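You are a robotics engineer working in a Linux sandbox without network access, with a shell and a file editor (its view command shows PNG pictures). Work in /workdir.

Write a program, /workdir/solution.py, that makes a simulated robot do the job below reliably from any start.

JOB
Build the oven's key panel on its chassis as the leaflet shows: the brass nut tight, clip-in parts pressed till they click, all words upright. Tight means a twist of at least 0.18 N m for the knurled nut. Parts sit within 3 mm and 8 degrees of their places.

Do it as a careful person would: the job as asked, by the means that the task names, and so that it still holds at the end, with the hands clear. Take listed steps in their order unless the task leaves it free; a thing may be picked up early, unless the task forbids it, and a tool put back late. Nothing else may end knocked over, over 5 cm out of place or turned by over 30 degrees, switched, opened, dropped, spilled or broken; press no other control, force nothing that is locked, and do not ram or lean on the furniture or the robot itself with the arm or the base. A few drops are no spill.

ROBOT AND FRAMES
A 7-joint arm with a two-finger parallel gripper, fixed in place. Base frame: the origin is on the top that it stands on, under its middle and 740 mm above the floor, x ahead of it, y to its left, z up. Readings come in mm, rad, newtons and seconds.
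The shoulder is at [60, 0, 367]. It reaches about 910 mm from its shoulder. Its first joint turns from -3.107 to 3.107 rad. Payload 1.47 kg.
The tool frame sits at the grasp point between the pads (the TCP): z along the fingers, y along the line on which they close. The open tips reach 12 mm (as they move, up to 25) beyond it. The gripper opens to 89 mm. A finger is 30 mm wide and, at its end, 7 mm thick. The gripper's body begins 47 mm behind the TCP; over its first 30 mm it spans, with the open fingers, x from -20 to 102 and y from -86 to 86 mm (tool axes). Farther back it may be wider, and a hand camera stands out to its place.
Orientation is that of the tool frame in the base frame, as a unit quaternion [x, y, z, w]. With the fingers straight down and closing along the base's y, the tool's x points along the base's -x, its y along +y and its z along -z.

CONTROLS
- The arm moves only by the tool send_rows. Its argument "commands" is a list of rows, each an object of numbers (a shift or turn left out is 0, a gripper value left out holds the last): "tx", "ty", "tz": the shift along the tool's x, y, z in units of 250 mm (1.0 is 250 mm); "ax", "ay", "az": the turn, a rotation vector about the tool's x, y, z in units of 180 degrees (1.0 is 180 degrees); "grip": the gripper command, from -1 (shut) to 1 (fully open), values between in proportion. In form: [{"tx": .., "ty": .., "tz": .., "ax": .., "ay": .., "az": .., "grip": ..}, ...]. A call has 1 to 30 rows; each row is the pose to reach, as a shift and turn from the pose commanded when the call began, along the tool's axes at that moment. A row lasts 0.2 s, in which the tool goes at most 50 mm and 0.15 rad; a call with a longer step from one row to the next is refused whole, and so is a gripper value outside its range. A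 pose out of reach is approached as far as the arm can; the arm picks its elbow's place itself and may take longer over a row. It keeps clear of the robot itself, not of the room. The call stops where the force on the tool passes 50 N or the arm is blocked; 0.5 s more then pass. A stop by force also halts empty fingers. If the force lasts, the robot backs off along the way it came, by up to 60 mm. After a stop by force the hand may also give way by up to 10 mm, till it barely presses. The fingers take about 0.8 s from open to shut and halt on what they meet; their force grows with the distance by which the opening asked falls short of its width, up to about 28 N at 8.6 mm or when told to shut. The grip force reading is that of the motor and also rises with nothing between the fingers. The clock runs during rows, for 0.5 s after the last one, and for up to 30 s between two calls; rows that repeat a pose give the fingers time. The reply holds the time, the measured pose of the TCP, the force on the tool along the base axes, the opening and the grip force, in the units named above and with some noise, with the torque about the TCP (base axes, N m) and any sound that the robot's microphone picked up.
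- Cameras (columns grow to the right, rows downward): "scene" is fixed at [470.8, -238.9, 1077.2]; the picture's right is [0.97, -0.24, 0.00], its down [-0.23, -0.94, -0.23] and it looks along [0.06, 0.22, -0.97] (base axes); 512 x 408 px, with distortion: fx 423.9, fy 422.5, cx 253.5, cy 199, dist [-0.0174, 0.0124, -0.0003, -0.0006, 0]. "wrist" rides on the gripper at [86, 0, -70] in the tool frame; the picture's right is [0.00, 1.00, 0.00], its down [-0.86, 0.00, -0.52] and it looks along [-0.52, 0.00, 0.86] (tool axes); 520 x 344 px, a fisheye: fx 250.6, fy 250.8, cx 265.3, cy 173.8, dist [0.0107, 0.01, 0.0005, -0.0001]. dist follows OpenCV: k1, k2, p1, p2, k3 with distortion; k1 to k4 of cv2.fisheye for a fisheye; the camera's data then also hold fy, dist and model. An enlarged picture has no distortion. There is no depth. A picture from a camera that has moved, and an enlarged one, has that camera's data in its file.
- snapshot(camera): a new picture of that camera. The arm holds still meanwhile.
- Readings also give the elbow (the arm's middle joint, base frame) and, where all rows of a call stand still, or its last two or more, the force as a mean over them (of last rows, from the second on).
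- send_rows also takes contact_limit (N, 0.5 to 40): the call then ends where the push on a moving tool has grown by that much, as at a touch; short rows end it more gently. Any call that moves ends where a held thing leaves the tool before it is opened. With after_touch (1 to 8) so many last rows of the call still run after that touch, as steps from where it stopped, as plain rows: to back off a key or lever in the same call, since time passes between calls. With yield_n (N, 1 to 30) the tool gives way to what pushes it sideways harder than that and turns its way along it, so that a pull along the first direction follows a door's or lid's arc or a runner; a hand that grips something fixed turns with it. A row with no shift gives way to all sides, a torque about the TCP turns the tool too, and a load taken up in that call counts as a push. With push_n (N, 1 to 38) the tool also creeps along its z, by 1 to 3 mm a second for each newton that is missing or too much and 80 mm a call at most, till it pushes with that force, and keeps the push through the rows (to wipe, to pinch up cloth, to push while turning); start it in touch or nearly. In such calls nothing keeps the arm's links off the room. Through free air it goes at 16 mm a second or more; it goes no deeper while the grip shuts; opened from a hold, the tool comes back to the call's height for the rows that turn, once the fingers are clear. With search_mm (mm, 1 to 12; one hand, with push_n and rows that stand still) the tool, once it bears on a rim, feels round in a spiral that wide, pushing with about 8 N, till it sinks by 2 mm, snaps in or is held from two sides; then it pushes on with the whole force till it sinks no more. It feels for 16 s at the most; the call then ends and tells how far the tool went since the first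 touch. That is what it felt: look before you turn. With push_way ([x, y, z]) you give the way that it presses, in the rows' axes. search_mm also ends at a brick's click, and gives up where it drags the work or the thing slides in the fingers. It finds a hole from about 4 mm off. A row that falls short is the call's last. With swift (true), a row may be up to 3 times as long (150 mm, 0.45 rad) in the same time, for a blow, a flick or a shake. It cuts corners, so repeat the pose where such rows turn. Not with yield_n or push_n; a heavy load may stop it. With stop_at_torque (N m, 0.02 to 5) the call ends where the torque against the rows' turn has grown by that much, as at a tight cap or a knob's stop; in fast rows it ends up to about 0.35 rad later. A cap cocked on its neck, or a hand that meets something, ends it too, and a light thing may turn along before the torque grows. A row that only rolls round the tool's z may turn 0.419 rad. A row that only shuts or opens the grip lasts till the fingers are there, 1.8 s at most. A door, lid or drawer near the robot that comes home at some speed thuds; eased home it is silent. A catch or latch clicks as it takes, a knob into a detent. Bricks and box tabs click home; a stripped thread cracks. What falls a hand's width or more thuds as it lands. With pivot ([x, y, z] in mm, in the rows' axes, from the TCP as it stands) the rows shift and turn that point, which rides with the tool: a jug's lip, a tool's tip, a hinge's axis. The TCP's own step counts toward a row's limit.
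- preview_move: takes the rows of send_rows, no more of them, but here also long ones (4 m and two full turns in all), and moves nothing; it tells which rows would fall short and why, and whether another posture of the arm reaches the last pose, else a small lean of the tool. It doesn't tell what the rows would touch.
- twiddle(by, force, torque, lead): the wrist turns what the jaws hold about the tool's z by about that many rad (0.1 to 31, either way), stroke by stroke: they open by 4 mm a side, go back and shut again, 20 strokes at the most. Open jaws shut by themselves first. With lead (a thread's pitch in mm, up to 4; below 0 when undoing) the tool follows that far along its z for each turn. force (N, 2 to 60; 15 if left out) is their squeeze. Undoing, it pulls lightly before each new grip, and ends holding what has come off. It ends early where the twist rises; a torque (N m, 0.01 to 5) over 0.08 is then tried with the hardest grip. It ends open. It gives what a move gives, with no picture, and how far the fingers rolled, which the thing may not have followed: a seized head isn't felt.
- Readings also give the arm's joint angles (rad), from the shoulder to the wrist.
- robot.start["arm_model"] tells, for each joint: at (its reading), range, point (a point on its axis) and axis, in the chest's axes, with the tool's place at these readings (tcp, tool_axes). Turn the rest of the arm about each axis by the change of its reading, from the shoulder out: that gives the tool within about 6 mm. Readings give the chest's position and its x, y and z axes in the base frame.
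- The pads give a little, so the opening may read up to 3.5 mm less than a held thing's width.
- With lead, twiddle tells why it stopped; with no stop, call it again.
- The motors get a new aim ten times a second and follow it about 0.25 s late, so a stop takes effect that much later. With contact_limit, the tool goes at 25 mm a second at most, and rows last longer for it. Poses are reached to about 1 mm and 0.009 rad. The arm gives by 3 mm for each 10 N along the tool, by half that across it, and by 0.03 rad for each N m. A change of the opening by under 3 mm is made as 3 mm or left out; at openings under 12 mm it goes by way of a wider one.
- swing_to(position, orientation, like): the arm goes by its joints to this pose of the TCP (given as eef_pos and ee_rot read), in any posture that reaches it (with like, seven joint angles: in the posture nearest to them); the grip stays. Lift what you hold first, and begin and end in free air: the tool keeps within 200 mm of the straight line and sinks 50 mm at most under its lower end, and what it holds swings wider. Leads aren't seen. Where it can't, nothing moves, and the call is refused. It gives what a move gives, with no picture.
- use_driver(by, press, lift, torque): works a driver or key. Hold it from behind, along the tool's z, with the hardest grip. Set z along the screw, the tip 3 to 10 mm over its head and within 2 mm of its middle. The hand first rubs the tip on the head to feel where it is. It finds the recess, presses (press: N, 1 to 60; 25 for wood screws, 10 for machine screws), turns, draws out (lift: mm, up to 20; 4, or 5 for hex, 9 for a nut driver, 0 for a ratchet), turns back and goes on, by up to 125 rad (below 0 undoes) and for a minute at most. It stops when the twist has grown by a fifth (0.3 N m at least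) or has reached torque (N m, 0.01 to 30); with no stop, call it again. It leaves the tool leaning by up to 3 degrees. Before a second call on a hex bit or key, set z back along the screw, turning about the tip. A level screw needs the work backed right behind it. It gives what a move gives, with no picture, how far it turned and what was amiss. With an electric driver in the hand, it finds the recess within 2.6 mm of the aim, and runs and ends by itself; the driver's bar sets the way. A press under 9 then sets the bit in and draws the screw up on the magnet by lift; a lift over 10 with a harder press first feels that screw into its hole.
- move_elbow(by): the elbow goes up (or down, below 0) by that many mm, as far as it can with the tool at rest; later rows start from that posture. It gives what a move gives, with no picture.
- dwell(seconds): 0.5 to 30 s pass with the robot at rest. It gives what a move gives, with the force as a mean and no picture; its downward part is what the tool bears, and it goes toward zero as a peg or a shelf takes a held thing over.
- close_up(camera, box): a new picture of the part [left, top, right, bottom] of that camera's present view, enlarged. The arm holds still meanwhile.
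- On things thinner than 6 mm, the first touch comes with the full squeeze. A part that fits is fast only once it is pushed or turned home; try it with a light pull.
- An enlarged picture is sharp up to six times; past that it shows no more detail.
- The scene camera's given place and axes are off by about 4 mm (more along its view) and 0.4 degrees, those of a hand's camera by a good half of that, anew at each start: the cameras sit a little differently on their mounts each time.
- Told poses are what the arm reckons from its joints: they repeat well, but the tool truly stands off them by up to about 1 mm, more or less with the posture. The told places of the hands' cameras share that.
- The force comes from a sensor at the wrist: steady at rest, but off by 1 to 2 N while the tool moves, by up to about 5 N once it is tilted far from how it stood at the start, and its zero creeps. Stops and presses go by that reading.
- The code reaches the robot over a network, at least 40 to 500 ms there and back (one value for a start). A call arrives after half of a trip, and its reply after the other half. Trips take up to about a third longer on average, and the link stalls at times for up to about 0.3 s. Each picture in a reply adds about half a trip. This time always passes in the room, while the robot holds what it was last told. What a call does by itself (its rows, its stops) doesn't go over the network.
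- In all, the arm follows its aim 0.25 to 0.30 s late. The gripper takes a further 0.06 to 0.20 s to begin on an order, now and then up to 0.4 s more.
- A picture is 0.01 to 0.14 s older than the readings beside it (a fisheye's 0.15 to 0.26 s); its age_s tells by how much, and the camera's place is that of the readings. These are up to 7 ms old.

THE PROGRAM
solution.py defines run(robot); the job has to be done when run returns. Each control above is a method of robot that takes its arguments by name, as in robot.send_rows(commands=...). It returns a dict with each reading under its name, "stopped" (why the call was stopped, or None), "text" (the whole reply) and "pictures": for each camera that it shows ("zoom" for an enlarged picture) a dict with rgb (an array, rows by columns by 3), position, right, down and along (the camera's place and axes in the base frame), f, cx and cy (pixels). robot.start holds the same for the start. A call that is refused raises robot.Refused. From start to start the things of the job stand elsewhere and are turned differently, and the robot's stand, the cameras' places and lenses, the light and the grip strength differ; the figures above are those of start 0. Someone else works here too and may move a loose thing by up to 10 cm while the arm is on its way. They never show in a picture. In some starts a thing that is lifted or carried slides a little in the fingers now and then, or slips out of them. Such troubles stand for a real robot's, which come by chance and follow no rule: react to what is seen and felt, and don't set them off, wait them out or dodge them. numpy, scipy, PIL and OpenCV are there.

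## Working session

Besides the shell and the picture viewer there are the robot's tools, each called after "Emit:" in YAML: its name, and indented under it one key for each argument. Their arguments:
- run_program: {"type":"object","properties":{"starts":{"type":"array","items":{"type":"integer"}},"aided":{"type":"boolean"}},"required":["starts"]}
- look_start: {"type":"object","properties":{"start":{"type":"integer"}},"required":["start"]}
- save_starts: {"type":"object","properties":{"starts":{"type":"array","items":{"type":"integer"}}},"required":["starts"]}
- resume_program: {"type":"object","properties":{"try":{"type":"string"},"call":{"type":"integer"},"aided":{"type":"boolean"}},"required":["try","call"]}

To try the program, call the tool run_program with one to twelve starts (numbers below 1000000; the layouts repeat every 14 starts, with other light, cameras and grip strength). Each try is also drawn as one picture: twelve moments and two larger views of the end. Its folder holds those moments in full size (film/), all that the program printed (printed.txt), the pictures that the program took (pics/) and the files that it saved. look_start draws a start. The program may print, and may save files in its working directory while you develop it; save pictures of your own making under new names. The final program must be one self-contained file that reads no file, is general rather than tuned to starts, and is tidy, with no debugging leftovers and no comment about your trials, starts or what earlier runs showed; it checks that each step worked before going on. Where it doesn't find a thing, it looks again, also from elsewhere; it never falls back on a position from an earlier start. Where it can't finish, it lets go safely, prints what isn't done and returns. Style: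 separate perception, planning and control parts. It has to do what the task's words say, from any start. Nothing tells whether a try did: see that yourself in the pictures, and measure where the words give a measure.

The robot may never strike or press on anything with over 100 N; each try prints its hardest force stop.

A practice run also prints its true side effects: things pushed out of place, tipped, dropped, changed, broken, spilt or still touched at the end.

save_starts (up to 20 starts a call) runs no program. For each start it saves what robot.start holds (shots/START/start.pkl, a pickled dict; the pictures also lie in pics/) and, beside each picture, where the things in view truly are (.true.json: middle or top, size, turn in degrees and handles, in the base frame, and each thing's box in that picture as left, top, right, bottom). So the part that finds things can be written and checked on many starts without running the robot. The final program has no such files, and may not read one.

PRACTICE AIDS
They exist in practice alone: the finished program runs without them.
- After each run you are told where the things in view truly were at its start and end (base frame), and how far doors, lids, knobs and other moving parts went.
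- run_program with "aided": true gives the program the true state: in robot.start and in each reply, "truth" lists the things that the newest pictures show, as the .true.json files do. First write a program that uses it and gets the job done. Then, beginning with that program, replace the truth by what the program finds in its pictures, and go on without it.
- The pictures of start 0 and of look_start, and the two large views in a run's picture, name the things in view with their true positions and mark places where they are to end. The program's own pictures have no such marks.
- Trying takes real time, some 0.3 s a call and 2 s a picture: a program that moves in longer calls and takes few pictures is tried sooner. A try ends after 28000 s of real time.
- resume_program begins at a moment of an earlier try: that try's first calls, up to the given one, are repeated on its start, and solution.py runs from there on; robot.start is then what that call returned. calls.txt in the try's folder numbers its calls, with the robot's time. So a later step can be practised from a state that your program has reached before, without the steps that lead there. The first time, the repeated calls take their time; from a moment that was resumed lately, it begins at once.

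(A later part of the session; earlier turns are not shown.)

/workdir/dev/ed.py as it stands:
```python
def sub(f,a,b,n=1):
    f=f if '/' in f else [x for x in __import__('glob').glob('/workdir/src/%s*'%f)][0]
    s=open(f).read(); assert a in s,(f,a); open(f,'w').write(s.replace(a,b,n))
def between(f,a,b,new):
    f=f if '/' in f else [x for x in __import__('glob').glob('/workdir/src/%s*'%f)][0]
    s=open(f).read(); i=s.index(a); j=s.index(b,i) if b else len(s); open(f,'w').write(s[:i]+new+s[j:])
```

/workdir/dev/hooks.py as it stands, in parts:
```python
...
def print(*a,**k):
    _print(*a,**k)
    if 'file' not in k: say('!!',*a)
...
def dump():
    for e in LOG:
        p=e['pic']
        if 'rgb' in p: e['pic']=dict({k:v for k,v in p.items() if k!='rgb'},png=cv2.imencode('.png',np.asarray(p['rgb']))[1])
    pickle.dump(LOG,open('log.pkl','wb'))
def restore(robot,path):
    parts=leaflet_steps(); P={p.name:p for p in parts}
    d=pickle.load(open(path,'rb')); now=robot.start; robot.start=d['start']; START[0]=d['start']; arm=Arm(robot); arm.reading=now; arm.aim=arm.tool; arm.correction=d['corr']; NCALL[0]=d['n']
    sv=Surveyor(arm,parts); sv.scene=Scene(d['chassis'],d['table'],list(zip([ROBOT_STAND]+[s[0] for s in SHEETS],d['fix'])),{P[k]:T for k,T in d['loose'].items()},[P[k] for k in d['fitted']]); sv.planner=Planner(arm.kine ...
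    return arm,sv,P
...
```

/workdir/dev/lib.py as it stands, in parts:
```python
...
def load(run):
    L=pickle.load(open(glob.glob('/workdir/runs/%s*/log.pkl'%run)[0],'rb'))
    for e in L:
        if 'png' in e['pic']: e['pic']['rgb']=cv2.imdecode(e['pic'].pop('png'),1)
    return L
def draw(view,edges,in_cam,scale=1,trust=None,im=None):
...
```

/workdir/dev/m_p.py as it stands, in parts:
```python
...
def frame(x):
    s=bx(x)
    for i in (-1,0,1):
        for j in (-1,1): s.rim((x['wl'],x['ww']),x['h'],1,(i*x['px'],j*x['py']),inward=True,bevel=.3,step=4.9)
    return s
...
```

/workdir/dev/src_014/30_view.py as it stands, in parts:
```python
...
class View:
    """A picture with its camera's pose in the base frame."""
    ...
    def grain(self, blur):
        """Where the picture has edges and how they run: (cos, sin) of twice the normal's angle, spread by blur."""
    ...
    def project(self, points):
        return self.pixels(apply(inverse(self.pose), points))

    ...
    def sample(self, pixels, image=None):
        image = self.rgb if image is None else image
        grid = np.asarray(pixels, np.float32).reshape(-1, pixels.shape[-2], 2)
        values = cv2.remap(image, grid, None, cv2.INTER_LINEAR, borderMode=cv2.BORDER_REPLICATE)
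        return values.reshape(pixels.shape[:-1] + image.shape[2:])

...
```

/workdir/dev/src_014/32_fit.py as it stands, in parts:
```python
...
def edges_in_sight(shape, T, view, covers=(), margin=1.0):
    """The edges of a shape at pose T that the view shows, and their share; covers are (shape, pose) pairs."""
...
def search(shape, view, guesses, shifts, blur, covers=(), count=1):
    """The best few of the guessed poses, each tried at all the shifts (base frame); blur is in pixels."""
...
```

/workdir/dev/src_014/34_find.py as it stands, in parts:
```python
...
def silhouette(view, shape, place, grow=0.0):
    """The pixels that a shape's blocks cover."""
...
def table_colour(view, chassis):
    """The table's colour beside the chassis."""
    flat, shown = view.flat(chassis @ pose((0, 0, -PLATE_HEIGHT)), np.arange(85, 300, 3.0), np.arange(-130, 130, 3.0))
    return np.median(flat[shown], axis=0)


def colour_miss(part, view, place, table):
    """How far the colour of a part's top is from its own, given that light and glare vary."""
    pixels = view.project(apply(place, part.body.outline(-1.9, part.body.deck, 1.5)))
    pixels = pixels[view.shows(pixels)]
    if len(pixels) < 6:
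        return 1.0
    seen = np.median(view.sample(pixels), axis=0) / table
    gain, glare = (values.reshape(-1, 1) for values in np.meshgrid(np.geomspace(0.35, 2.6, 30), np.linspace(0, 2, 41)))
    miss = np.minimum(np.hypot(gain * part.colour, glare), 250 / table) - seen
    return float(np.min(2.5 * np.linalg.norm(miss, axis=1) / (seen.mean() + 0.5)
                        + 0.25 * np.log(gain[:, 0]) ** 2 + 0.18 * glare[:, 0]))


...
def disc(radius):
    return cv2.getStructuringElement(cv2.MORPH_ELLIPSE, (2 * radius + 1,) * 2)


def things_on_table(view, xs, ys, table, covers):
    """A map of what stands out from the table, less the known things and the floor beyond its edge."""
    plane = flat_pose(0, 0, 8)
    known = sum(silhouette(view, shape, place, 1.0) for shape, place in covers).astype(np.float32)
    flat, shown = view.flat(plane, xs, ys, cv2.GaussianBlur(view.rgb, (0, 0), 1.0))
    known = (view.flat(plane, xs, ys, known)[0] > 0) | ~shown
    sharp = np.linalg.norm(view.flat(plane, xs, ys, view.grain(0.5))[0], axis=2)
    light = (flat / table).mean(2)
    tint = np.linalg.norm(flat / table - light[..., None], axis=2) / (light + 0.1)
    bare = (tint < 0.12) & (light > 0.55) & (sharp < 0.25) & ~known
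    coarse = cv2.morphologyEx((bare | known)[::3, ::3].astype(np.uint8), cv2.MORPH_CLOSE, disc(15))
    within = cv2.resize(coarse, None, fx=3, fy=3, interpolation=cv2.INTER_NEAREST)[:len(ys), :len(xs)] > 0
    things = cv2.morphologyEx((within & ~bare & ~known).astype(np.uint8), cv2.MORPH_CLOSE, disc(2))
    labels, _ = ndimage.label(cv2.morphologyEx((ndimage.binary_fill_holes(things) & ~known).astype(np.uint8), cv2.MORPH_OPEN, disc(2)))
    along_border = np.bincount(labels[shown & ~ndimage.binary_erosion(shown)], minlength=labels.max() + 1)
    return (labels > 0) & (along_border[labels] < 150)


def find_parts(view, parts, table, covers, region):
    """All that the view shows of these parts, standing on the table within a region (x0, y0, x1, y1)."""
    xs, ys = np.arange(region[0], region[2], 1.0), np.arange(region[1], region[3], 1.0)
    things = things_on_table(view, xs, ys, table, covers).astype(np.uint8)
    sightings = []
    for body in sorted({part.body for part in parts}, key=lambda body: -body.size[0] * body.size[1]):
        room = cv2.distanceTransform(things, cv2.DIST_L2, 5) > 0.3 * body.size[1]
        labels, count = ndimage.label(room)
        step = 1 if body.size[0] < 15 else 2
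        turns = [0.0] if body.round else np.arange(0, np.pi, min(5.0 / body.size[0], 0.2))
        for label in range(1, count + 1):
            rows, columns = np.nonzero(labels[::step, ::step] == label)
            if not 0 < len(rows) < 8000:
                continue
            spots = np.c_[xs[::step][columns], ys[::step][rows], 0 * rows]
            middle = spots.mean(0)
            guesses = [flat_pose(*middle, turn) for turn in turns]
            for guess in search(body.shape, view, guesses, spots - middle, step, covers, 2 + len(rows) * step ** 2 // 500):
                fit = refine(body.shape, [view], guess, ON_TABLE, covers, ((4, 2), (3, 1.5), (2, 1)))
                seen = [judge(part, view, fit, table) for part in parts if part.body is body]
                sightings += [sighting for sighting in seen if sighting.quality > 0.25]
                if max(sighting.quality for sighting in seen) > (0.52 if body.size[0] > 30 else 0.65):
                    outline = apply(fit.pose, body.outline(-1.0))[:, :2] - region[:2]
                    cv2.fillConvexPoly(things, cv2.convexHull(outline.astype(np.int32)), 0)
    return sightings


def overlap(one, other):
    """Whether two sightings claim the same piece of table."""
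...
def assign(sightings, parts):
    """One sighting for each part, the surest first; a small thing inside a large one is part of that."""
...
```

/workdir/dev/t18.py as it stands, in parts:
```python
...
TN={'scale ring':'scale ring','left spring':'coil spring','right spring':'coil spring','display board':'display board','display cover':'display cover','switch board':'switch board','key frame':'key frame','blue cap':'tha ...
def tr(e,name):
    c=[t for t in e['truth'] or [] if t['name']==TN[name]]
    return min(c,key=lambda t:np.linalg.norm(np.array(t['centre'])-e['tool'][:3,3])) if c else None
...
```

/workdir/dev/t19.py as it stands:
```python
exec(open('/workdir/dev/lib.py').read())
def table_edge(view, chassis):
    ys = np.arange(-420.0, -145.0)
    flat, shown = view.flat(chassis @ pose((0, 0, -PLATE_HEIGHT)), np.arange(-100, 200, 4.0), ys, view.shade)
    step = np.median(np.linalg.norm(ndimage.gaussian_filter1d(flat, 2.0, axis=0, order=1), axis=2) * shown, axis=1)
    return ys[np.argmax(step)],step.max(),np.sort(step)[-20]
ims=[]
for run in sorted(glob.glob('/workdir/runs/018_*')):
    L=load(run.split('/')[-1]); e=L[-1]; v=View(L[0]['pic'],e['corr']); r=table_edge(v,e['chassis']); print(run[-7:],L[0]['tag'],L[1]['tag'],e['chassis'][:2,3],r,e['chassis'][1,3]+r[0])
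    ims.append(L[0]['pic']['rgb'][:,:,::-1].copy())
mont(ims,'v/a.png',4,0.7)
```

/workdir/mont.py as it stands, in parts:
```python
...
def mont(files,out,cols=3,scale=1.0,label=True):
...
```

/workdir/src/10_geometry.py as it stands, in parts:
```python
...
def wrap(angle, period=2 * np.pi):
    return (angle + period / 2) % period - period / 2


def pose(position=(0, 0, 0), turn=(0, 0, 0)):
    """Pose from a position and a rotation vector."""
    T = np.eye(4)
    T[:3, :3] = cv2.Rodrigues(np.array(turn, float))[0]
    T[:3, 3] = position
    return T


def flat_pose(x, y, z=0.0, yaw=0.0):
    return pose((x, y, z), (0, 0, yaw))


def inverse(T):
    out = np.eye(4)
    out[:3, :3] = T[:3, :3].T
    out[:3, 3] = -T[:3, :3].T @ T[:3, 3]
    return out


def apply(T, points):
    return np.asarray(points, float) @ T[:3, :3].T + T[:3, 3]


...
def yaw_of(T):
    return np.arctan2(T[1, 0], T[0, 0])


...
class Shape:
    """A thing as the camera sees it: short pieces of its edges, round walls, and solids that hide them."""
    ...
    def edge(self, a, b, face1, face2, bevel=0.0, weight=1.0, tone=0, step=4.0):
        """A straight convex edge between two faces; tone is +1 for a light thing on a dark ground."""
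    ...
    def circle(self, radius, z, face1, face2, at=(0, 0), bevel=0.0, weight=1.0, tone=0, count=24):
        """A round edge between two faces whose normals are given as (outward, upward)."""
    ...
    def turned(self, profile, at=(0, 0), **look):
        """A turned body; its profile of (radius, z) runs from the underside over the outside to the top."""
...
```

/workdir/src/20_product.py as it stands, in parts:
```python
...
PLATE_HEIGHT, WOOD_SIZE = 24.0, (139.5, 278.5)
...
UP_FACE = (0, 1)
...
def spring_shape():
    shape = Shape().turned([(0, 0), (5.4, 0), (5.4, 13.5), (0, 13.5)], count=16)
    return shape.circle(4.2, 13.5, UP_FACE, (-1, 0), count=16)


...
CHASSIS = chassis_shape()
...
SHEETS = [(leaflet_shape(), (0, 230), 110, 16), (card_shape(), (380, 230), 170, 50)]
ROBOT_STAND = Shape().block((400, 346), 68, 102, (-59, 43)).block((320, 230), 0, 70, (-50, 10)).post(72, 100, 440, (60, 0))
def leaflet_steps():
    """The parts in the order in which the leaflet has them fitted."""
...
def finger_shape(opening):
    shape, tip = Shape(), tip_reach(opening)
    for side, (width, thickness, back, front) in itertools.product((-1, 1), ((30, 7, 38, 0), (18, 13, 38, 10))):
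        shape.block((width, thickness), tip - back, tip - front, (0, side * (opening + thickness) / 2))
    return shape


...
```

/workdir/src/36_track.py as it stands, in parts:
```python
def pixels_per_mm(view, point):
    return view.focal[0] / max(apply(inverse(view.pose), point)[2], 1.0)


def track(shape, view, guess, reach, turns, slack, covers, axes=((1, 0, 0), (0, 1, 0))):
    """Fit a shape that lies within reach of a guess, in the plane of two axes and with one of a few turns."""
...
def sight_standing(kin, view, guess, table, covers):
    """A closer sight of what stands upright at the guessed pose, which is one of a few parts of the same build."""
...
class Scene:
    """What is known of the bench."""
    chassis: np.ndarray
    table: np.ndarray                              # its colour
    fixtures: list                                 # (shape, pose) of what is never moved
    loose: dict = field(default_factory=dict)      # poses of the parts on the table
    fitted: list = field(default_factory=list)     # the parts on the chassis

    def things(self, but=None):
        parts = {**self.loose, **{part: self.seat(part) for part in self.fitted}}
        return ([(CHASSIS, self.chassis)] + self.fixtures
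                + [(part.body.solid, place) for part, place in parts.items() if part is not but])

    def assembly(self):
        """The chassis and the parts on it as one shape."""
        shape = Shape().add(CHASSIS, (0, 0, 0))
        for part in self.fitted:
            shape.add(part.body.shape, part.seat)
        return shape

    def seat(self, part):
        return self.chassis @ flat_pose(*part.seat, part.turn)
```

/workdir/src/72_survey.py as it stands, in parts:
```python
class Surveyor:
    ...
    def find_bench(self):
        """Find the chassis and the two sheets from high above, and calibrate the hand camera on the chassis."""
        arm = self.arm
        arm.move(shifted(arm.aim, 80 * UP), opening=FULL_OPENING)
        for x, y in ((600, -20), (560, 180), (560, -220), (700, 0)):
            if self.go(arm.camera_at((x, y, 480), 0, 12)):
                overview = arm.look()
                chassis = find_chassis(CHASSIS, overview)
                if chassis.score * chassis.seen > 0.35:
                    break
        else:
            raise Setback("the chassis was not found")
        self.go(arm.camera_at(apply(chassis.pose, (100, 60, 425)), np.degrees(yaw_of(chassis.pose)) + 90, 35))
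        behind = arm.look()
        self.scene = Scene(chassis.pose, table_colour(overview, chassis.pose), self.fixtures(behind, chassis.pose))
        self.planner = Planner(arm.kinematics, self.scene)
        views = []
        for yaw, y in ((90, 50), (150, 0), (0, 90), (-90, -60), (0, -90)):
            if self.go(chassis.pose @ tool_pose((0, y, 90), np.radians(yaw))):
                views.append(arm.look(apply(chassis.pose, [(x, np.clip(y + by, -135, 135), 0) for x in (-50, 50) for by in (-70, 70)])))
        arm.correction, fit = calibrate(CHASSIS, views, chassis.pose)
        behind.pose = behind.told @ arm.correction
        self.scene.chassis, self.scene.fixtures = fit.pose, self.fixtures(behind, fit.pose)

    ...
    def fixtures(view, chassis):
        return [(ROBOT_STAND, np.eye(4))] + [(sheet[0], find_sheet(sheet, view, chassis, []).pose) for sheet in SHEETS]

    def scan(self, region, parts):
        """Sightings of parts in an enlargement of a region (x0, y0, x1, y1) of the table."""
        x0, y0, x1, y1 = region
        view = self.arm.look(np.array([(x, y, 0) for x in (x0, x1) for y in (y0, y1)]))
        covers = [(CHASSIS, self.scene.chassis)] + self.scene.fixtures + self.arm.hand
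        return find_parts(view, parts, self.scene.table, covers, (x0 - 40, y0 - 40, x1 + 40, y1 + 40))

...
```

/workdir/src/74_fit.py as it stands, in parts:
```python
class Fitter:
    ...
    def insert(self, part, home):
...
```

View /workdir/v/a.png

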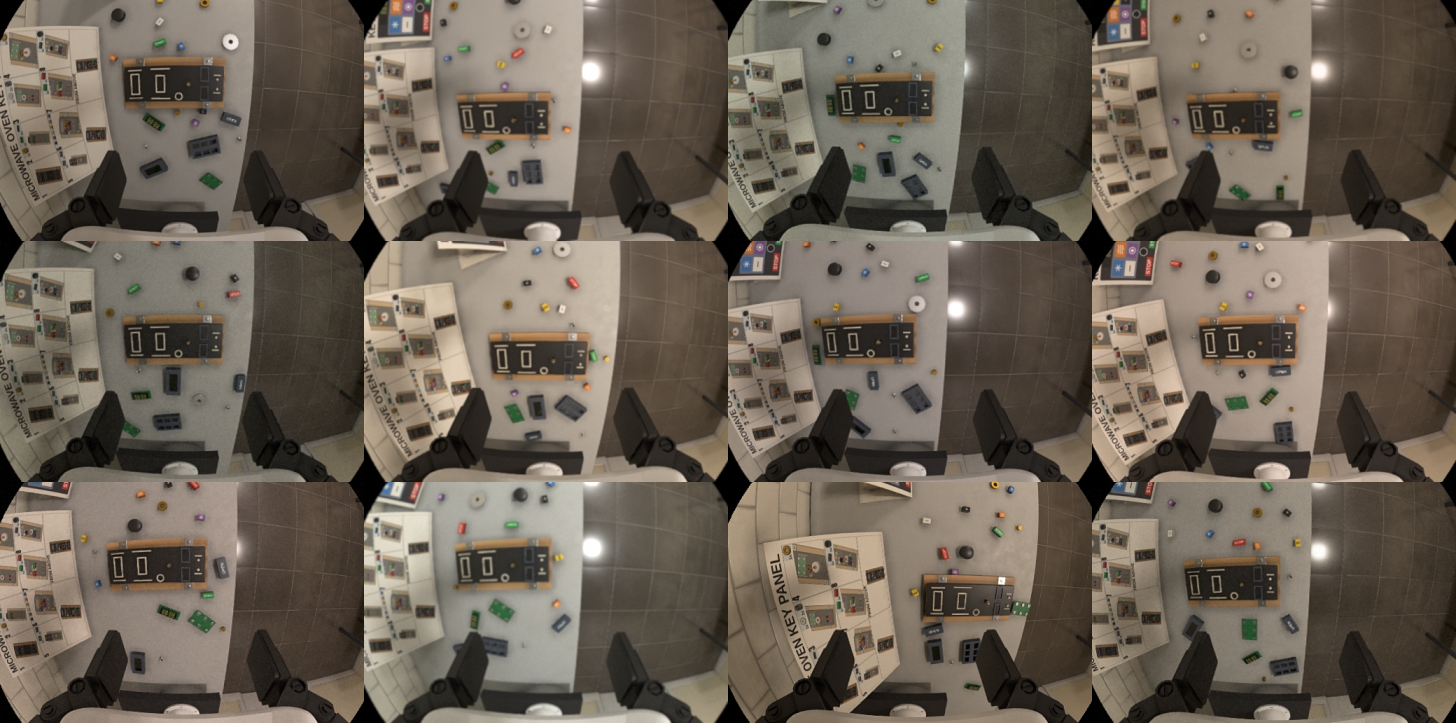

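```bash
cd /workdir && cat > dev/t20.py <<'EOF'
exec(open('/workdir/dev/t18.py').read().split("if __name__")[0])
parts=leaflet_steps(); P={p.name:p for p in parts}
cases=[]
for run in sorted(glob.glob('/workdir/runs/018_*')):
    L=load(run.split('/')[-1]); n=0
    for i,e in enumerate(L):
        if 'take/sight' in e['tag'] and 'spring' in e['tag']:
            n+=1
            if n<=4 or i>90: cases.append((run[-2:],i,e,tr(e,'left spring')))
pickle.dump(cases,open('/tmp/springs.pkl','wb'))
EOF
python3 dev/t20.py; cat > dev/t21.py <<'EOF'
exec(open('/workdir/dev/t18.py').read().split("if __name__")[0])
parts=leaflet_steps(); P={p.name:p for p in parts}; cases=pickle.load(open('/tmp/springs.pkl','rb')); p=P['left spring']
def coils(zs,w,wall=1.0):
    s=Shape().turned([(0,0),(5.4,0),(5.4,13.5),(0,13.5)],count=16,weight=wall).circle(4.2,13.5,UP_FACE,(-1,0),count=16,weight=2)
    for z in zs: s.circle(5.4,z,(1,-0.3),(1,1),count=16,weight=w)
    return s
for name,sh in (('old',spring_shape()),('c4w2',coils((2.7,5.4,8.1,10.8),2)),('c4w1',coils((2.7,5.4,8.1,10.8),1)),('c4w3',coils((2.7,5.4,8.1,10.8),3,1))):
    p.body.shape=sh; rng=np.random.default_rng(0); E=[];Q=[];S=[];N=[]
    for s,i,e,t in cases:
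        v=View(e['pic'],e['corr']); c=np.array(t['centre']); got=[]
        for k in range(3):
            g=flat_pose(*(c[:2]+rng.uniform(-4,4,2))); r=sight_standing([p],v,g,e['table'],[(finger_shape(e['o']),e['tool'])])
            E.append(np.linalg.norm(r.pose[:2,3]-c[:2])); Q.append(r.quality); got.append(r.pose[:2,3])
        S.append(np.ptp(got,axis=0).max())
        r=sight_standing([p],v,flat_pose(*(c[:2]+19*e['tool'][:2,0]+0*e['tool'][:2,1]+ 8*e['tool'][:2,1])),e['table'],[(finger_shape(e['o']),e['tool'])]); N.append(r.quality)
    print(name,len(E),'err',np.percentile(E,[50,90,100]),'q',np.percentile(Q,[0,10,50]),'spread',np.percentile(S,[50,90,100]),'neg',np.percentile(N,[50,90,100]))
EOF
python3 dev/t21.py
```

```text
old 96 err [0.71 1.76 9.88] q [-0.53  0.43  0.53] spread [0.36 0.69 4.29] neg [0.12 0.17 0.3 ]
c4w2 96 err [0.57 1.74 9.88] q [-0.53  0.44  0.51] spread [0.48 0.87 4.49] neg [0.1  0.13 0.22]
c4w1 96 err [0.59 1.75 9.88] q [-0.53  0.43  0.51] spread [0.42 0.96 4.4 ] neg [0.11 0.14 0.27]
c4w3 96 err [0.55 1.86 9.88] q [-0.53  0.43  0.51] spread [0.47 2.87 4.37] neg [0.09 0.13 0.21]
```

```bash
cd /workdir && cat > dev/t22.py <<'EOF'
exec(open('/workdir/dev/t21.py').read().split("for name,sh")[0])
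ims=[]
for s,i,e,t in cases:
    v=View(e['pic'],e['corr']); c=np.array(t['centre']); g=flat_pose(*c[:2]); cov=[(finger_shape(e['o']),e['tool'])]
    r=sight_standing([p],v,g,e['table'],cov); f=track(p.body.shape,v,g,8,[(0,0,0)],(2,2,.2,.002,.002,.05),cov)
    if r.quality<0.45 or np.linalg.norm(r.pose[:2,3]-c[:2])>1.4:
        print(s,i,'q %.2f score %.2f seen %.2f col %.2f'%(r.quality,f.score,f.seen,colour_miss(p,v,r.pose,e['table'])),r.pose[:2,3]-c[:2],e['table'])
        ims.append(draw(v,edges_in_sight(p.body.shape,r.pose,v)[0],inverse(v.pose)@r.pose))
mont(ims[:10],'v/a.png',5,.6)
EOF
python3 dev/t22.py
```

```text
44 37 q 0.47 score 0.47 seen 1.00 col 0.10 [0.98 1.08] [140.52 140.94 130.1 ]
45 40 q 0.53 score 0.53 seen 1.00 col 0.10 [-1.53  0.27] [147.66 134.42 119.81]
45 44 q 0.44 score 0.47 seen 1.00 col 0.17 [-0.97 -0.1 ] [147.66 134.42 119.81]
50 35 q 0.47 score 0.47 seen 1.00 col 0.08 [ 0.13 -1.71] [151.04 136.89 126.92]
50 39 q -0.53 score 0.00 seen 0.00 col 1.00 [-8.  0.] [151.04 136.89 126.92]
50 41 q 0.63 score 0.63 seen 1.00 col 0.12 [-0.94 -1.72] [151.04 136.89 126.92]
50 42 q 0.67 score 0.69 seen 1.00 col 0.16 [-1.49 -1.07] [151.04 136.89 126.92]
```

View /workdir/v/a.png

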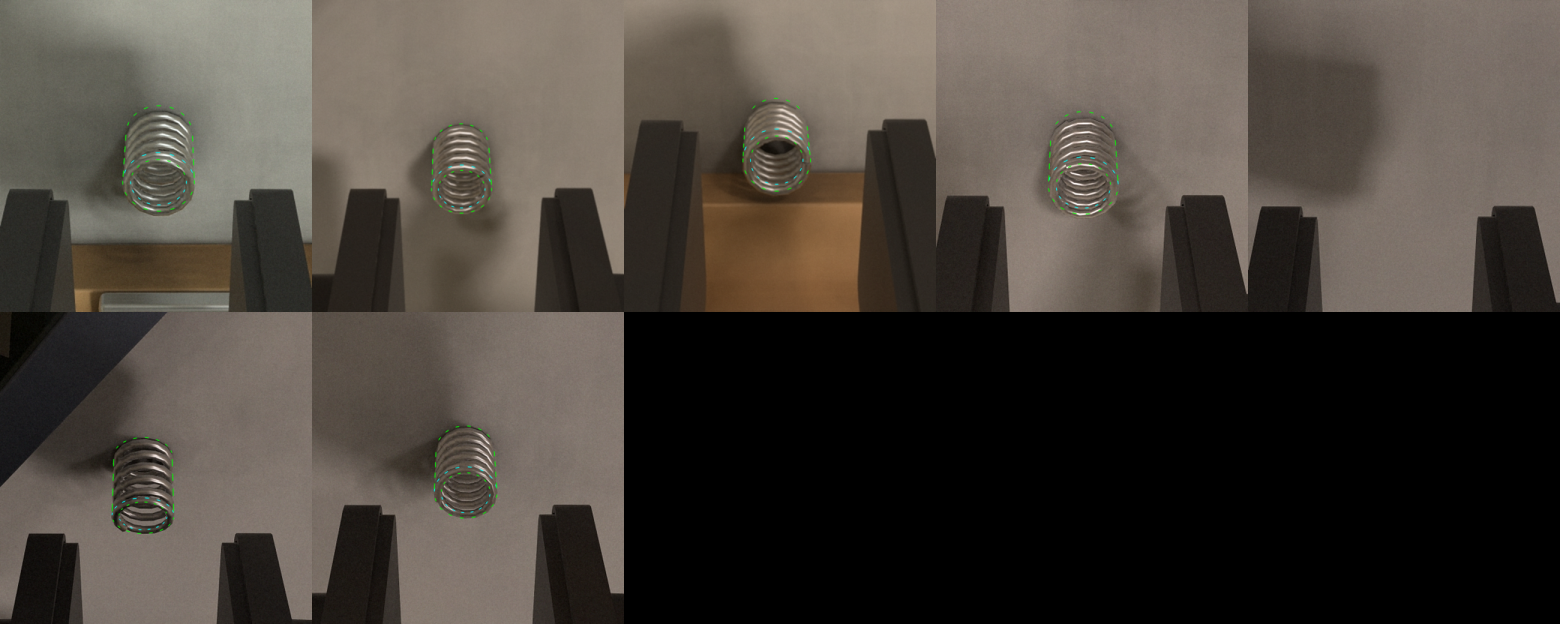

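```bash
cd /workdir && cat > /tmp/e.py <<'EOF'
import sys; sys.path.insert(0,'/workdir/dev')
from ed import *
sub('34','''def colour_miss(''','''def table_edge(view, chassis):
    """Where the table ends in front of the chassis, as a y of the chassis' frame."""
    ys = np.arange(-420.0, -145.0)
    flat, shown = view.flat(chassis @ pose((0, 0, -PLATE_HEIGHT)), np.arange(-100, 200, 4.0), ys, view.shade)
    steps = np.linalg.norm(ndimage.gaussian_filter1d(flat, 2.0, axis=0, order=1), axis=2) * shown
    return ys[np.argmax(np.median(steps, axis=1))]


def colour_miss(''')
between('34','def things_on_table','    sightings = []','''def things_on_table(view, xs, ys, table, covers):
    """A map of what differs from the table, less the known things."""
    plane = flat_pose(0, 0, 8)
    known = sum(silhouette(view, shape, place, 1.0) for shape, place in covers).astype(np.float32)
    flat, shown = view.flat(plane, xs, ys, cv2.GaussianBlur(view.rgb, (0, 0), 1.0))
    known = (view.flat(plane, xs, ys, known)[0] > 0) | ~shown
    sharp = np.linalg.norm(view.flat(plane, xs, ys, view.grain(0.5))[0], axis=2)
    light = (flat / table).mean(2)
    tint = np.linalg.norm(flat / table - light[..., None], axis=2) / (light + 0.1)
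    bare = (tint < 0.12) & (light > 0.55) & (sharp < 0.25)
    things = cv2.morphologyEx((~bare & ~known).astype(np.uint8), cv2.MORPH_CLOSE, disc(2))
    holes, _ = ndimage.label(things == 0)
    things[np.bincount(holes.ravel())[holes] < 2000] = 1
    return cv2.morphologyEx(things * ~known, cv2.MORPH_OPEN, disc(2))


def find_parts(view, parts, scene, covers, region):
    """All that the view shows of these parts, standing on the table within a region (x0, y0, x1, y1)."""
    xs, ys, table = np.arange(region[0], region[2], 1.0), np.arange(region[1], region[3], 1.0), scene.table
    things = things_on_table(view, xs, ys, table, covers)
    on_table = scene.from_edge(np.dstack([*np.meshgrid(xs, ys), np.zeros(things.shape)])) > 6
''')
sub('34','room = cv2.distanceTransform(things, cv2.DIST_L2, 5) > 0.3 * body.size[1]','room = (cv2.distanceTransform(things, cv2.DIST_L2, 5) > 0.3 * body.size[1]) & on_table')
sub('36','''    fixtures: list ''','''    edge: float                                    # its front edge, as a y of the chassis' frame
    fixtures: list ''')
sub('36','''    def assembly(self):''','''    def from_edge(self, points):
        """How far points lie inside the table's front edge."""
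        return apply(inverse(self.chassis), points)[..., 1] - self.edge

    def assembly(self):''')
sub('72','''Scene(chassis.pose, table_colour(overview, chassis.pose), self.fixtures(behind, chassis.pose))''','''Scene(chassis.pose, table_colour(overview, chassis.pose), table_edge(overview, chassis.pose),
                           self.fixtures(behind, chassis.pose))''')
sub('72','find_parts(view, parts, self.scene.table, covers','find_parts(view, parts, self.scene, covers')
sub('/workdir/dev/hooks.py',"d['table'],list(","d['table'],-224.0,list(")
EOF
python3 /tmp/e.py; cat > dev/t23.py <<'EOF'
exec(open('/workdir/dev/t18.py').read().split("if __name__")[0])
import time,os
parts=leaflet_steps(); P={p.name:p for p in parts}; Q={}
if os.environ.get('COIL'):
    s=P['left spring'].body.shape
    for z in (2.7,5.4,8.1,10.8): s.circle(5.4,z,(1,-0.3),(1,1),count=16,weight=float(os.environ['COIL']))
def scene_of(e): return Scene(e['chassis'],e['table'],-224.0,list(zip([ROBOT_STAND]+[s[0] for s in SHEETS],e['fix'])))
for run in sorted(glob.glob('/workdir/runs/%s'%sys.argv[1])):
    L=load(run.split('/')[-1]); S=[e for e in L[:16] if e['tag'].startswith('survey/scan')][:8]; t0=time.time()
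    sc=scene_of(S[0]); y=sc.chassis[1,3]; sights=[]; truth=[t for e in S for t in e['truth'] or []]
    regs=[r for x0,x1 in ((60,340),(270,550),(480,760),(690,970)) for r in ((x0,y-270,x1,y+30),(x0,y-10,x1,y+290))]
    for e,(x0,y0,x1,y1) in zip(S,regs):
        sights+=find_parts(View(e['pic'],e['corr']),parts,sc,[(CHASSIS,sc.chassis)]+sc.fixtures+[(finger_shape(e['o']),e['tool'])],(x0-40,y0-40,x1+40,y1+40))
    A=assign(sights,parts); msg=[]
    for p in parts:
        if p not in A: msg.append('MISSING '+p.name); continue
        s=A[p]; c=[t for t in truth if t['name']==TN[p.name]]; Q.setdefault(p.name,[]).append(s.quality)
        if not s.legible: msg.append('illegible %s %.2f'%(p.name,s.quality))
        if c:
            x=min(c,key=lambda x:np.hypot(*(x['centre'][:2]-s.pose[:2,3]))); err=np.hypot(*(x['centre'][:2]-s.pose[:2,3])); ea=0 if p.body.round else np.degrees(wrap(np.radians(x['yaw'])-yaw_of(s.pose),2*np.pi if p.worded else np.pi))
            if err>4.5 or abs(ea)>5: msg.append('WRONG %s %.0f %.0f q%.2f'%(p.name,err,ea,s.quality))
    stray=[s for s in sights if not any(overlap(s,o) for o in A.values())]
    print(run[-7:],len(S),'%.0fs'%(time.time()-t0),msg,'stray',[(s.part.name,float(round(s.quality,2)),s.pose[:2,3].round()) for s in sorted(stray,key=lambda s:-s.quality)[:1]],flush=True)
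print({k:(float(round(min(v),2)),float(round(np.median(v),2))) for k,v in Q.items()})
EOF
(OMP_NUM_THREADS=1 python3 dev/t23.py '018_*' > /tmp/o1 2>&1 &) ; OMP_NUM_THREADS=1 COIL=2 python3 dev/t23.py '018_*' > /tmp/o2 2>&1; sleep 5; cat /tmp/o1 /tmp/o2
```

```text
start42 8 19s ['WRONG black cap 1 5 q0.72'] stray [('black cap', 0.4, array([472., -38.]))]
start43 8 17s ['illegible orange cap 0.50'] stray [('left spring', 0.4, array([696.,  -9.]))]
start44 8 18s ['WRONG display board 5 -0 q0.48'] stray [('left spring', 0.44, array([385.,  56.]))]
start45 8 18s ['WRONG purple cap 2 -7 q0.56'] stray [('left spring', 0.43, array([530., 110.]))]
start46 8 21s ['illegible black cap 0.36', 'WRONG black cap 2 -88 q0.36'] stray [('left spring', 0.45, array([775.,  16.]))]
start47 8 14s ['WRONG beeper 6 0 q0.47'] stray [('black cap', 0.43, array([587., -35.]))]
start48 8 14s [] stray [('left spring', 0.4, array([686., 124.]))]
start49 8 15s [] stray [('left spring', 0.43, array([773.,  79.]))]
start50 8 14s [] stray [('left spring', 0.41, array([242.,  72.]))]
start51 8 15s ['WRONG left spring 10 0 q0.44'] stray [('left spring', 0.39, array([812.,  44.]))]
start53 8 15s [] stray [('left spring', 0.43, array([ 706., -143.]))]
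start54 8 14s ['illegible display board 0.57', 'WRONG display board 3 -179 q0.57', 'illegible yellow cap 0.26'] stray [('left spring', 0.4, array([614., 103.]))]
{'beeper': (0.47, 0.52), 'switch board': (0.59, 0.8), 'display board': (0.46, 0.67), 'scale ring': (0.45, 0.56), 'left spring': (0.44, 0.56), 'right spring': (0.4, 0.49), 'knurled nut': (0.46, 0.62), 'key frame': (0.58, 0.77), 'display cover': (0.8, 0.84), 'blue cap': (0.72, 0.85), 'orange cap': (0.42, 0.81), 'yellow cap': (0.26, 0.88), 'white cap': (0.74, 0.91), 'purple cap': (0.56, 0.75), 'black cap': (0.36, 0.76), 'START key': (0.47, 0.74), 'STOP key': (0.55, 0.82), 'OPEN key': (0.66, 0.83), 'timer knob': (0.7, 0.81)}
start42 8 19s ['WRONG black cap 1 5 q0.72'] stray [('left spring', 0.46, array([372., -24.]))]
start43 8 17s ['WRONG left spring 188 0 q0.52', 'illegible orange cap 0.50'] stray [('left spring', 0.45, array([356.,  34.]))]
start44 8 18s ['WRONG display board 5 -0 q0.48', 'WRONG right spring 10 0 q0.51'] stray [('left spring', 0.45, array([383.,  55.]))]
start45 8 18s ['WRONG right spring 6 0 q0.52', 'WRONG purple cap 2 -7 q0.56'] stray [('left spring', 0.38, array([351.,  56.]))]
start46 8 20s ['illegible black cap 0.36', 'WRONG black cap 2 -88 q0.36'] stray [('left spring', 0.45, array([779.,  15.]))]
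start47 8 14s ['WRONG beeper 6 0 q0.47', 'WRONG right spring 249 0 q0.41'] stray [('black cap', 0.43, array([587., -35.]))]
start48 8 14s ['WRONG left spring 8 0 q0.55'] stray [('left spring', 0.5, array([398., 120.]))]
start49 8 15s ['WRONG left spring 208 0 q0.68', 'MISSING purple cap'] stray [('left spring', 0.54, array([518., 226.]))]
start50 8 15s [] stray [('left spring', 0.43, array([405.,  63.]))]
start51 8 15s ['WRONG left spring 9 0 q0.49', 'WRONG right spring 519 0 q0.48'] stray [('left spring', 0.4, array([292.,  61.]))]
start53 8 15s ['WRONG left spring 83 0 q0.55'] stray [('left spring', 0.47, array([ 656., -234.]))]
start54 8 15s ['illegible display board 0.57', 'WRONG display board 3 -179 q0.57', 'WRONG left spring 5 0 q0.60', 'WRONG right spring 185 0 q0.45', 'illegible yellow cap 0.26'] stray [('left spring', 0.44, array([516., -51.]))]
{'beeper': (0.47, 0.52), 'switch board': (0.59, 0.8), 'display board': (0.46, 0.67), 'scale ring': (0.45, 0.56), 'left spring': (0.43, 0.54), 'right spring': (0.41, 0.49), 'knurled nut': (0.46, 0.62), 'key frame': (0.58, 0.77), 'display cover': (0.8, 0.84), 'blue cap': (0.72, 0.85), 'orange cap': (0.42, 0.81), 'yellow cap': (0.26, 0.88), 'white cap': (0.74, 0.91), 'purple cap': (0.56, 0.77), 'black cap': (0.36, 0.76), 'START key': (0.47, 0.74), 'STOP key': (0.55, 0.82), 'OPEN key': (0.66, 0.83), 'timer knob': (0.7, 0.81)}
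```

```bash
cd /workdir && cat > dev/t24.py <<'EOF'
exec(open('/workdir/dev/t23.py').read().split("for run in")[0])
p=P['left spring']; pos=[];neg=[]
def tex(view,place):
    pts=np.array([(r*np.cos(a),r*np.sin(a),z) for r in (2.0,3.5,4.8) for a in np.arange(12)*np.pi/6 for z in (4.5,9,13)])
    px=view.project(apply(place,pts)); sc=pixels_per_mm(view,place[:3,3])
    g=view.shade.mean(2); h=cv2.GaussianBlur(g,(0,0),max(0.25*sc,0.7))-cv2.GaussianBlur(g,(0,0),0.8*sc)
    v=np.abs(view.sample(px,h)); return np.percentile(v,30),np.median(v),v.mean()
for run in sorted(glob.glob('/workdir/runs/018_*')):
    L=load(run.split('/')[-1]); S=[e for e in L[:16] if e['tag'].startswith('survey/scan')][:8]
    sc=scene_of(S[0]); y=sc.chassis[1,3]; truth=[t for e in S for t in e['truth'] or []]
    regs=[r for x0,x1 in ((60,340),(270,550),(480,760),(690,970)) for r in ((x0,y-270,x1,y+30),(x0,y-10,x1,y+290))]
    for e,(x0,y0,x1,y1) in zip(S,regs):
        v=View(e['pic'],e['corr'])
        ss=find_parts(v,parts,sc,[(CHASSIS,sc.chassis)]+sc.fixtures+[(finger_shape(e['o']),e['tool'])],(x0-40,y0-40,x1+40,y1+40))
        for s in ss:
            if s.part is p:
                d=min(np.hypot(*(t['centre'][:2]-s.pose[:2,3])) for t in truth if t['name']=='coil spring')
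                (pos if d<3.5 else neg).append((s.quality,*tex(v,s.pose),d))
for s,i,e,t in pickle.load(open('/tmp/springs.pkl','rb'))[:8]: print(np.array(tex(View(e['pic'],e['corr']),flat_pose(*t['centre'][:2]))))
pos,neg=np.array(pos),np.array(neg); print(len(pos),len(neg)); np.set_printoptions(precision=3)
print(np.percentile(pos,[0,10,50,100],axis=0)); print(np.percentile(neg[neg[:,4]>12],[50,90,97,100],axis=0)); print(neg[neg[:,4]<=12][:12])
EOF
python3 dev/t24.py
```

```text
[0.18 0.29 0.38]
[0.16 0.31 0.36]
[0.23 0.48 0.59]
[0.21 0.4  0.47]
[0.21 0.28 0.42]
[0.17 0.3  0.45]
[0.27 0.37 0.44]
[0.21 0.38 0.53]
41 1002
[[0.351 0.069 0.134 0.157 0.124]
 [0.417 0.09  0.168 0.208 0.671]
 [0.495 0.137 0.236 0.298 1.533]
 [0.681 0.221 0.367 0.464 2.997]]
[[  0.289   0.019   0.035   0.06  213.936]
 [  0.365   0.045   0.092   0.14  408.404]
 [  0.412   0.108   0.203   0.248 497.967]
 [  0.552   0.64    0.832   0.846 636.68 ]]
[[ 0.406  0.049  0.108  0.212  7.509]
 [ 0.376  0.054  0.103  0.145  8.195]
 [ 0.423  0.039  0.096  0.163  6.716]
 [ 0.299  0.056  0.106  0.171  7.362]
 [ 0.317  0.066  0.09   0.102  9.712]
 [ 0.309  0.042  0.089  0.101 10.948]
 [ 0.334  0.043  0.071  0.092 10.939]
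 [ 0.415  0.041  0.087  0.14   6.548]
 [ 0.487  0.043  0.092  0.158  6.431]
 [ 0.403  0.039  0.065  0.092  9.138]
 [ 0.356  0.045  0.082  0.089  7.375]
 [ 0.341  0.034  0.063  0.126  8.419]]
```

```bash
cd /workdir && grep -h '^grasp' runs/018*/trace.txt | python3 -c "
import sys,re,collections
c=collections.Counter()
for l in sys.stdin:
    j=[float(x) for x in re.search(r'\[(.*)\]',l).group(1).split()]
    c[('direct True' in l, 'flip' if abs(abs(j[4])-2.5)<.01 else 'elbow' if abs(abs(j[2])-.7)<.01 else 'std')]+=1
print(c)"; grep -h -E 'done' runs/018*/trace.txt | awk '{print $2}' | sort -n | head -12 | tr '\n' ' '; grep -h -E 'prod' runs/018*/trace.txt | head; python3 - <<'EOF'
import glob,re,collections,numpy as np
D=collections.defaultdict(list);S=collections.defaultdict(list);N=collections.defaultdict(list)
for f in glob.glob('/workdir/runs/018*/trace.txt'):
    for blk in open(f).read().split('== state ')[1:]:
        name=' '.join(blk.split('\n')[0].split()[1:-2]); name='cap' if 'cap' in name else name
        for m in re.finditer(r'done (\S+) (\S+) \[(.*?)\]',blk): D[name].append([float(m[1]),float(m[2]),np.abs([float(x) for x in m[3].split()]).max()])
        m=re.search(r">> press (\d+) \[(.*?)\] \[(.*?)\] \['snap",blk)
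        if m: S[name].append((int(m[1]),float(m[2].split()[2])))
        N[name].append(blk.count('enter/feel'))
for k,v in D.items(): v=np.array(v); print(k,len(v),'score',v[:,0].min(),np.median(v[:,0]),'seen',v[:,1].min(),'off',v[:,2].max(),'feels',max(N[k]),'snap',collections.Counter(s[0] for s in S[k]).most_common(),np.percentile([s[1] for s in S[k]],[0,100]) if S[k] else '')
EOF
```

```text
Counter({(True, 'std'): 151, (False, 'std'): 36, (True, 'flip'): 11, (False, 'flip'): 5, (False, 'elbow'): 4, (True, 'elbow'): 2})
Not Not Not Not Not Not 0.45 0.47 0.47 0.47 0.48 0.48 601 send_rows insert/prod t=950.9 p=[524.5, -19.1, 81.2] F=[0.6, -0.2, 0.0] T=[0.04, 0.1, 0.03] o=0.0 g=23 
602 send_rows prod/feel t=953.8 p=[524.9, -19.0, 63.8] F=[0.6, 0.1, 0.7] T=[0.02, 0.12, 0.01] o=0.0 g=22 STOP 
607 send_rows prod/press t=964.8 p=[524.5, -19.2, 63.7] F=[2.5, 0.1, 5.2] T=[0.01, 0.12, 0.02] o=0.0 g=22 
608 send_rows insert/prod t=966.2 p=[524.0, -19.1, 110.1] F=[0.6, -0.5, 0.1] T=[0.07, 0.09, 0.01] o=0.0 g=22 
beeper 11 score 0.6 0.62 seen 0.77 off 0.83 feels 1 snap [(19, 8), (14, 3)] [-0.53  0.25]
switch board 10 score 0.75 0.825 seen 1.0 off 0.7 feels 1 snap [(19, 10)] [-0.5  0.2]
display board 9 score 0.64 0.77 seen 1.0 off 1.13 feels 1 snap [(19, 8), (14, 1)] [-0.22  0.25]
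scale ring 9 score 0.71 0.82 seen 0.4 off 0.93 feels 1 snap [] 
left spring 9 score 0.45 0.53 seen 0.81 off 0.32 feels 1 snap [] 
right spring 9 score 0.47 0.51 seen 0.81 off 0.72 feels 1 snap [] 
knurled nut 9 score 0.52 0.57 seen 0.56 off 0.6 feels 1 snap [] 
key frame 8 score 0.78 0.87 seen 0.9 off 1.1 feels 1 snap [(14, 7), (7, 1)] [-0.03  0.3 ]
display cover 8 score 0.67 0.72 seen 0.9 off 0.71 feels 1 snap [(23, 8)] [-0.33  0.23]
cap 43 score 0.55 0.7 seen 0.71 off 0.68 feels 1 snap [(14, 39), (19, 3), (23, 1)] [-0.42  0.61]
START key 7 score 0.67 0.8 seen 0.76 off 0.58 feels 1 snap [(14, 7)] [-0.27  0.19]
STOP key 7 score 0.68 0.76 seen 0.65 off 0.47 feels 1 snap [(14, 6)] [-0.54  0.03]
OPEN key 6 score 0.73 0.835 seen 0.87 off 1.01 feels 1 snap [(14, 6)] [-0.17  0.67]
timer knob 6 score 0.47 0.5549999999999999 seen 1.0 off 0.57 feels 1 snap [(19, 6)] [-0.25  0.1 ]
```

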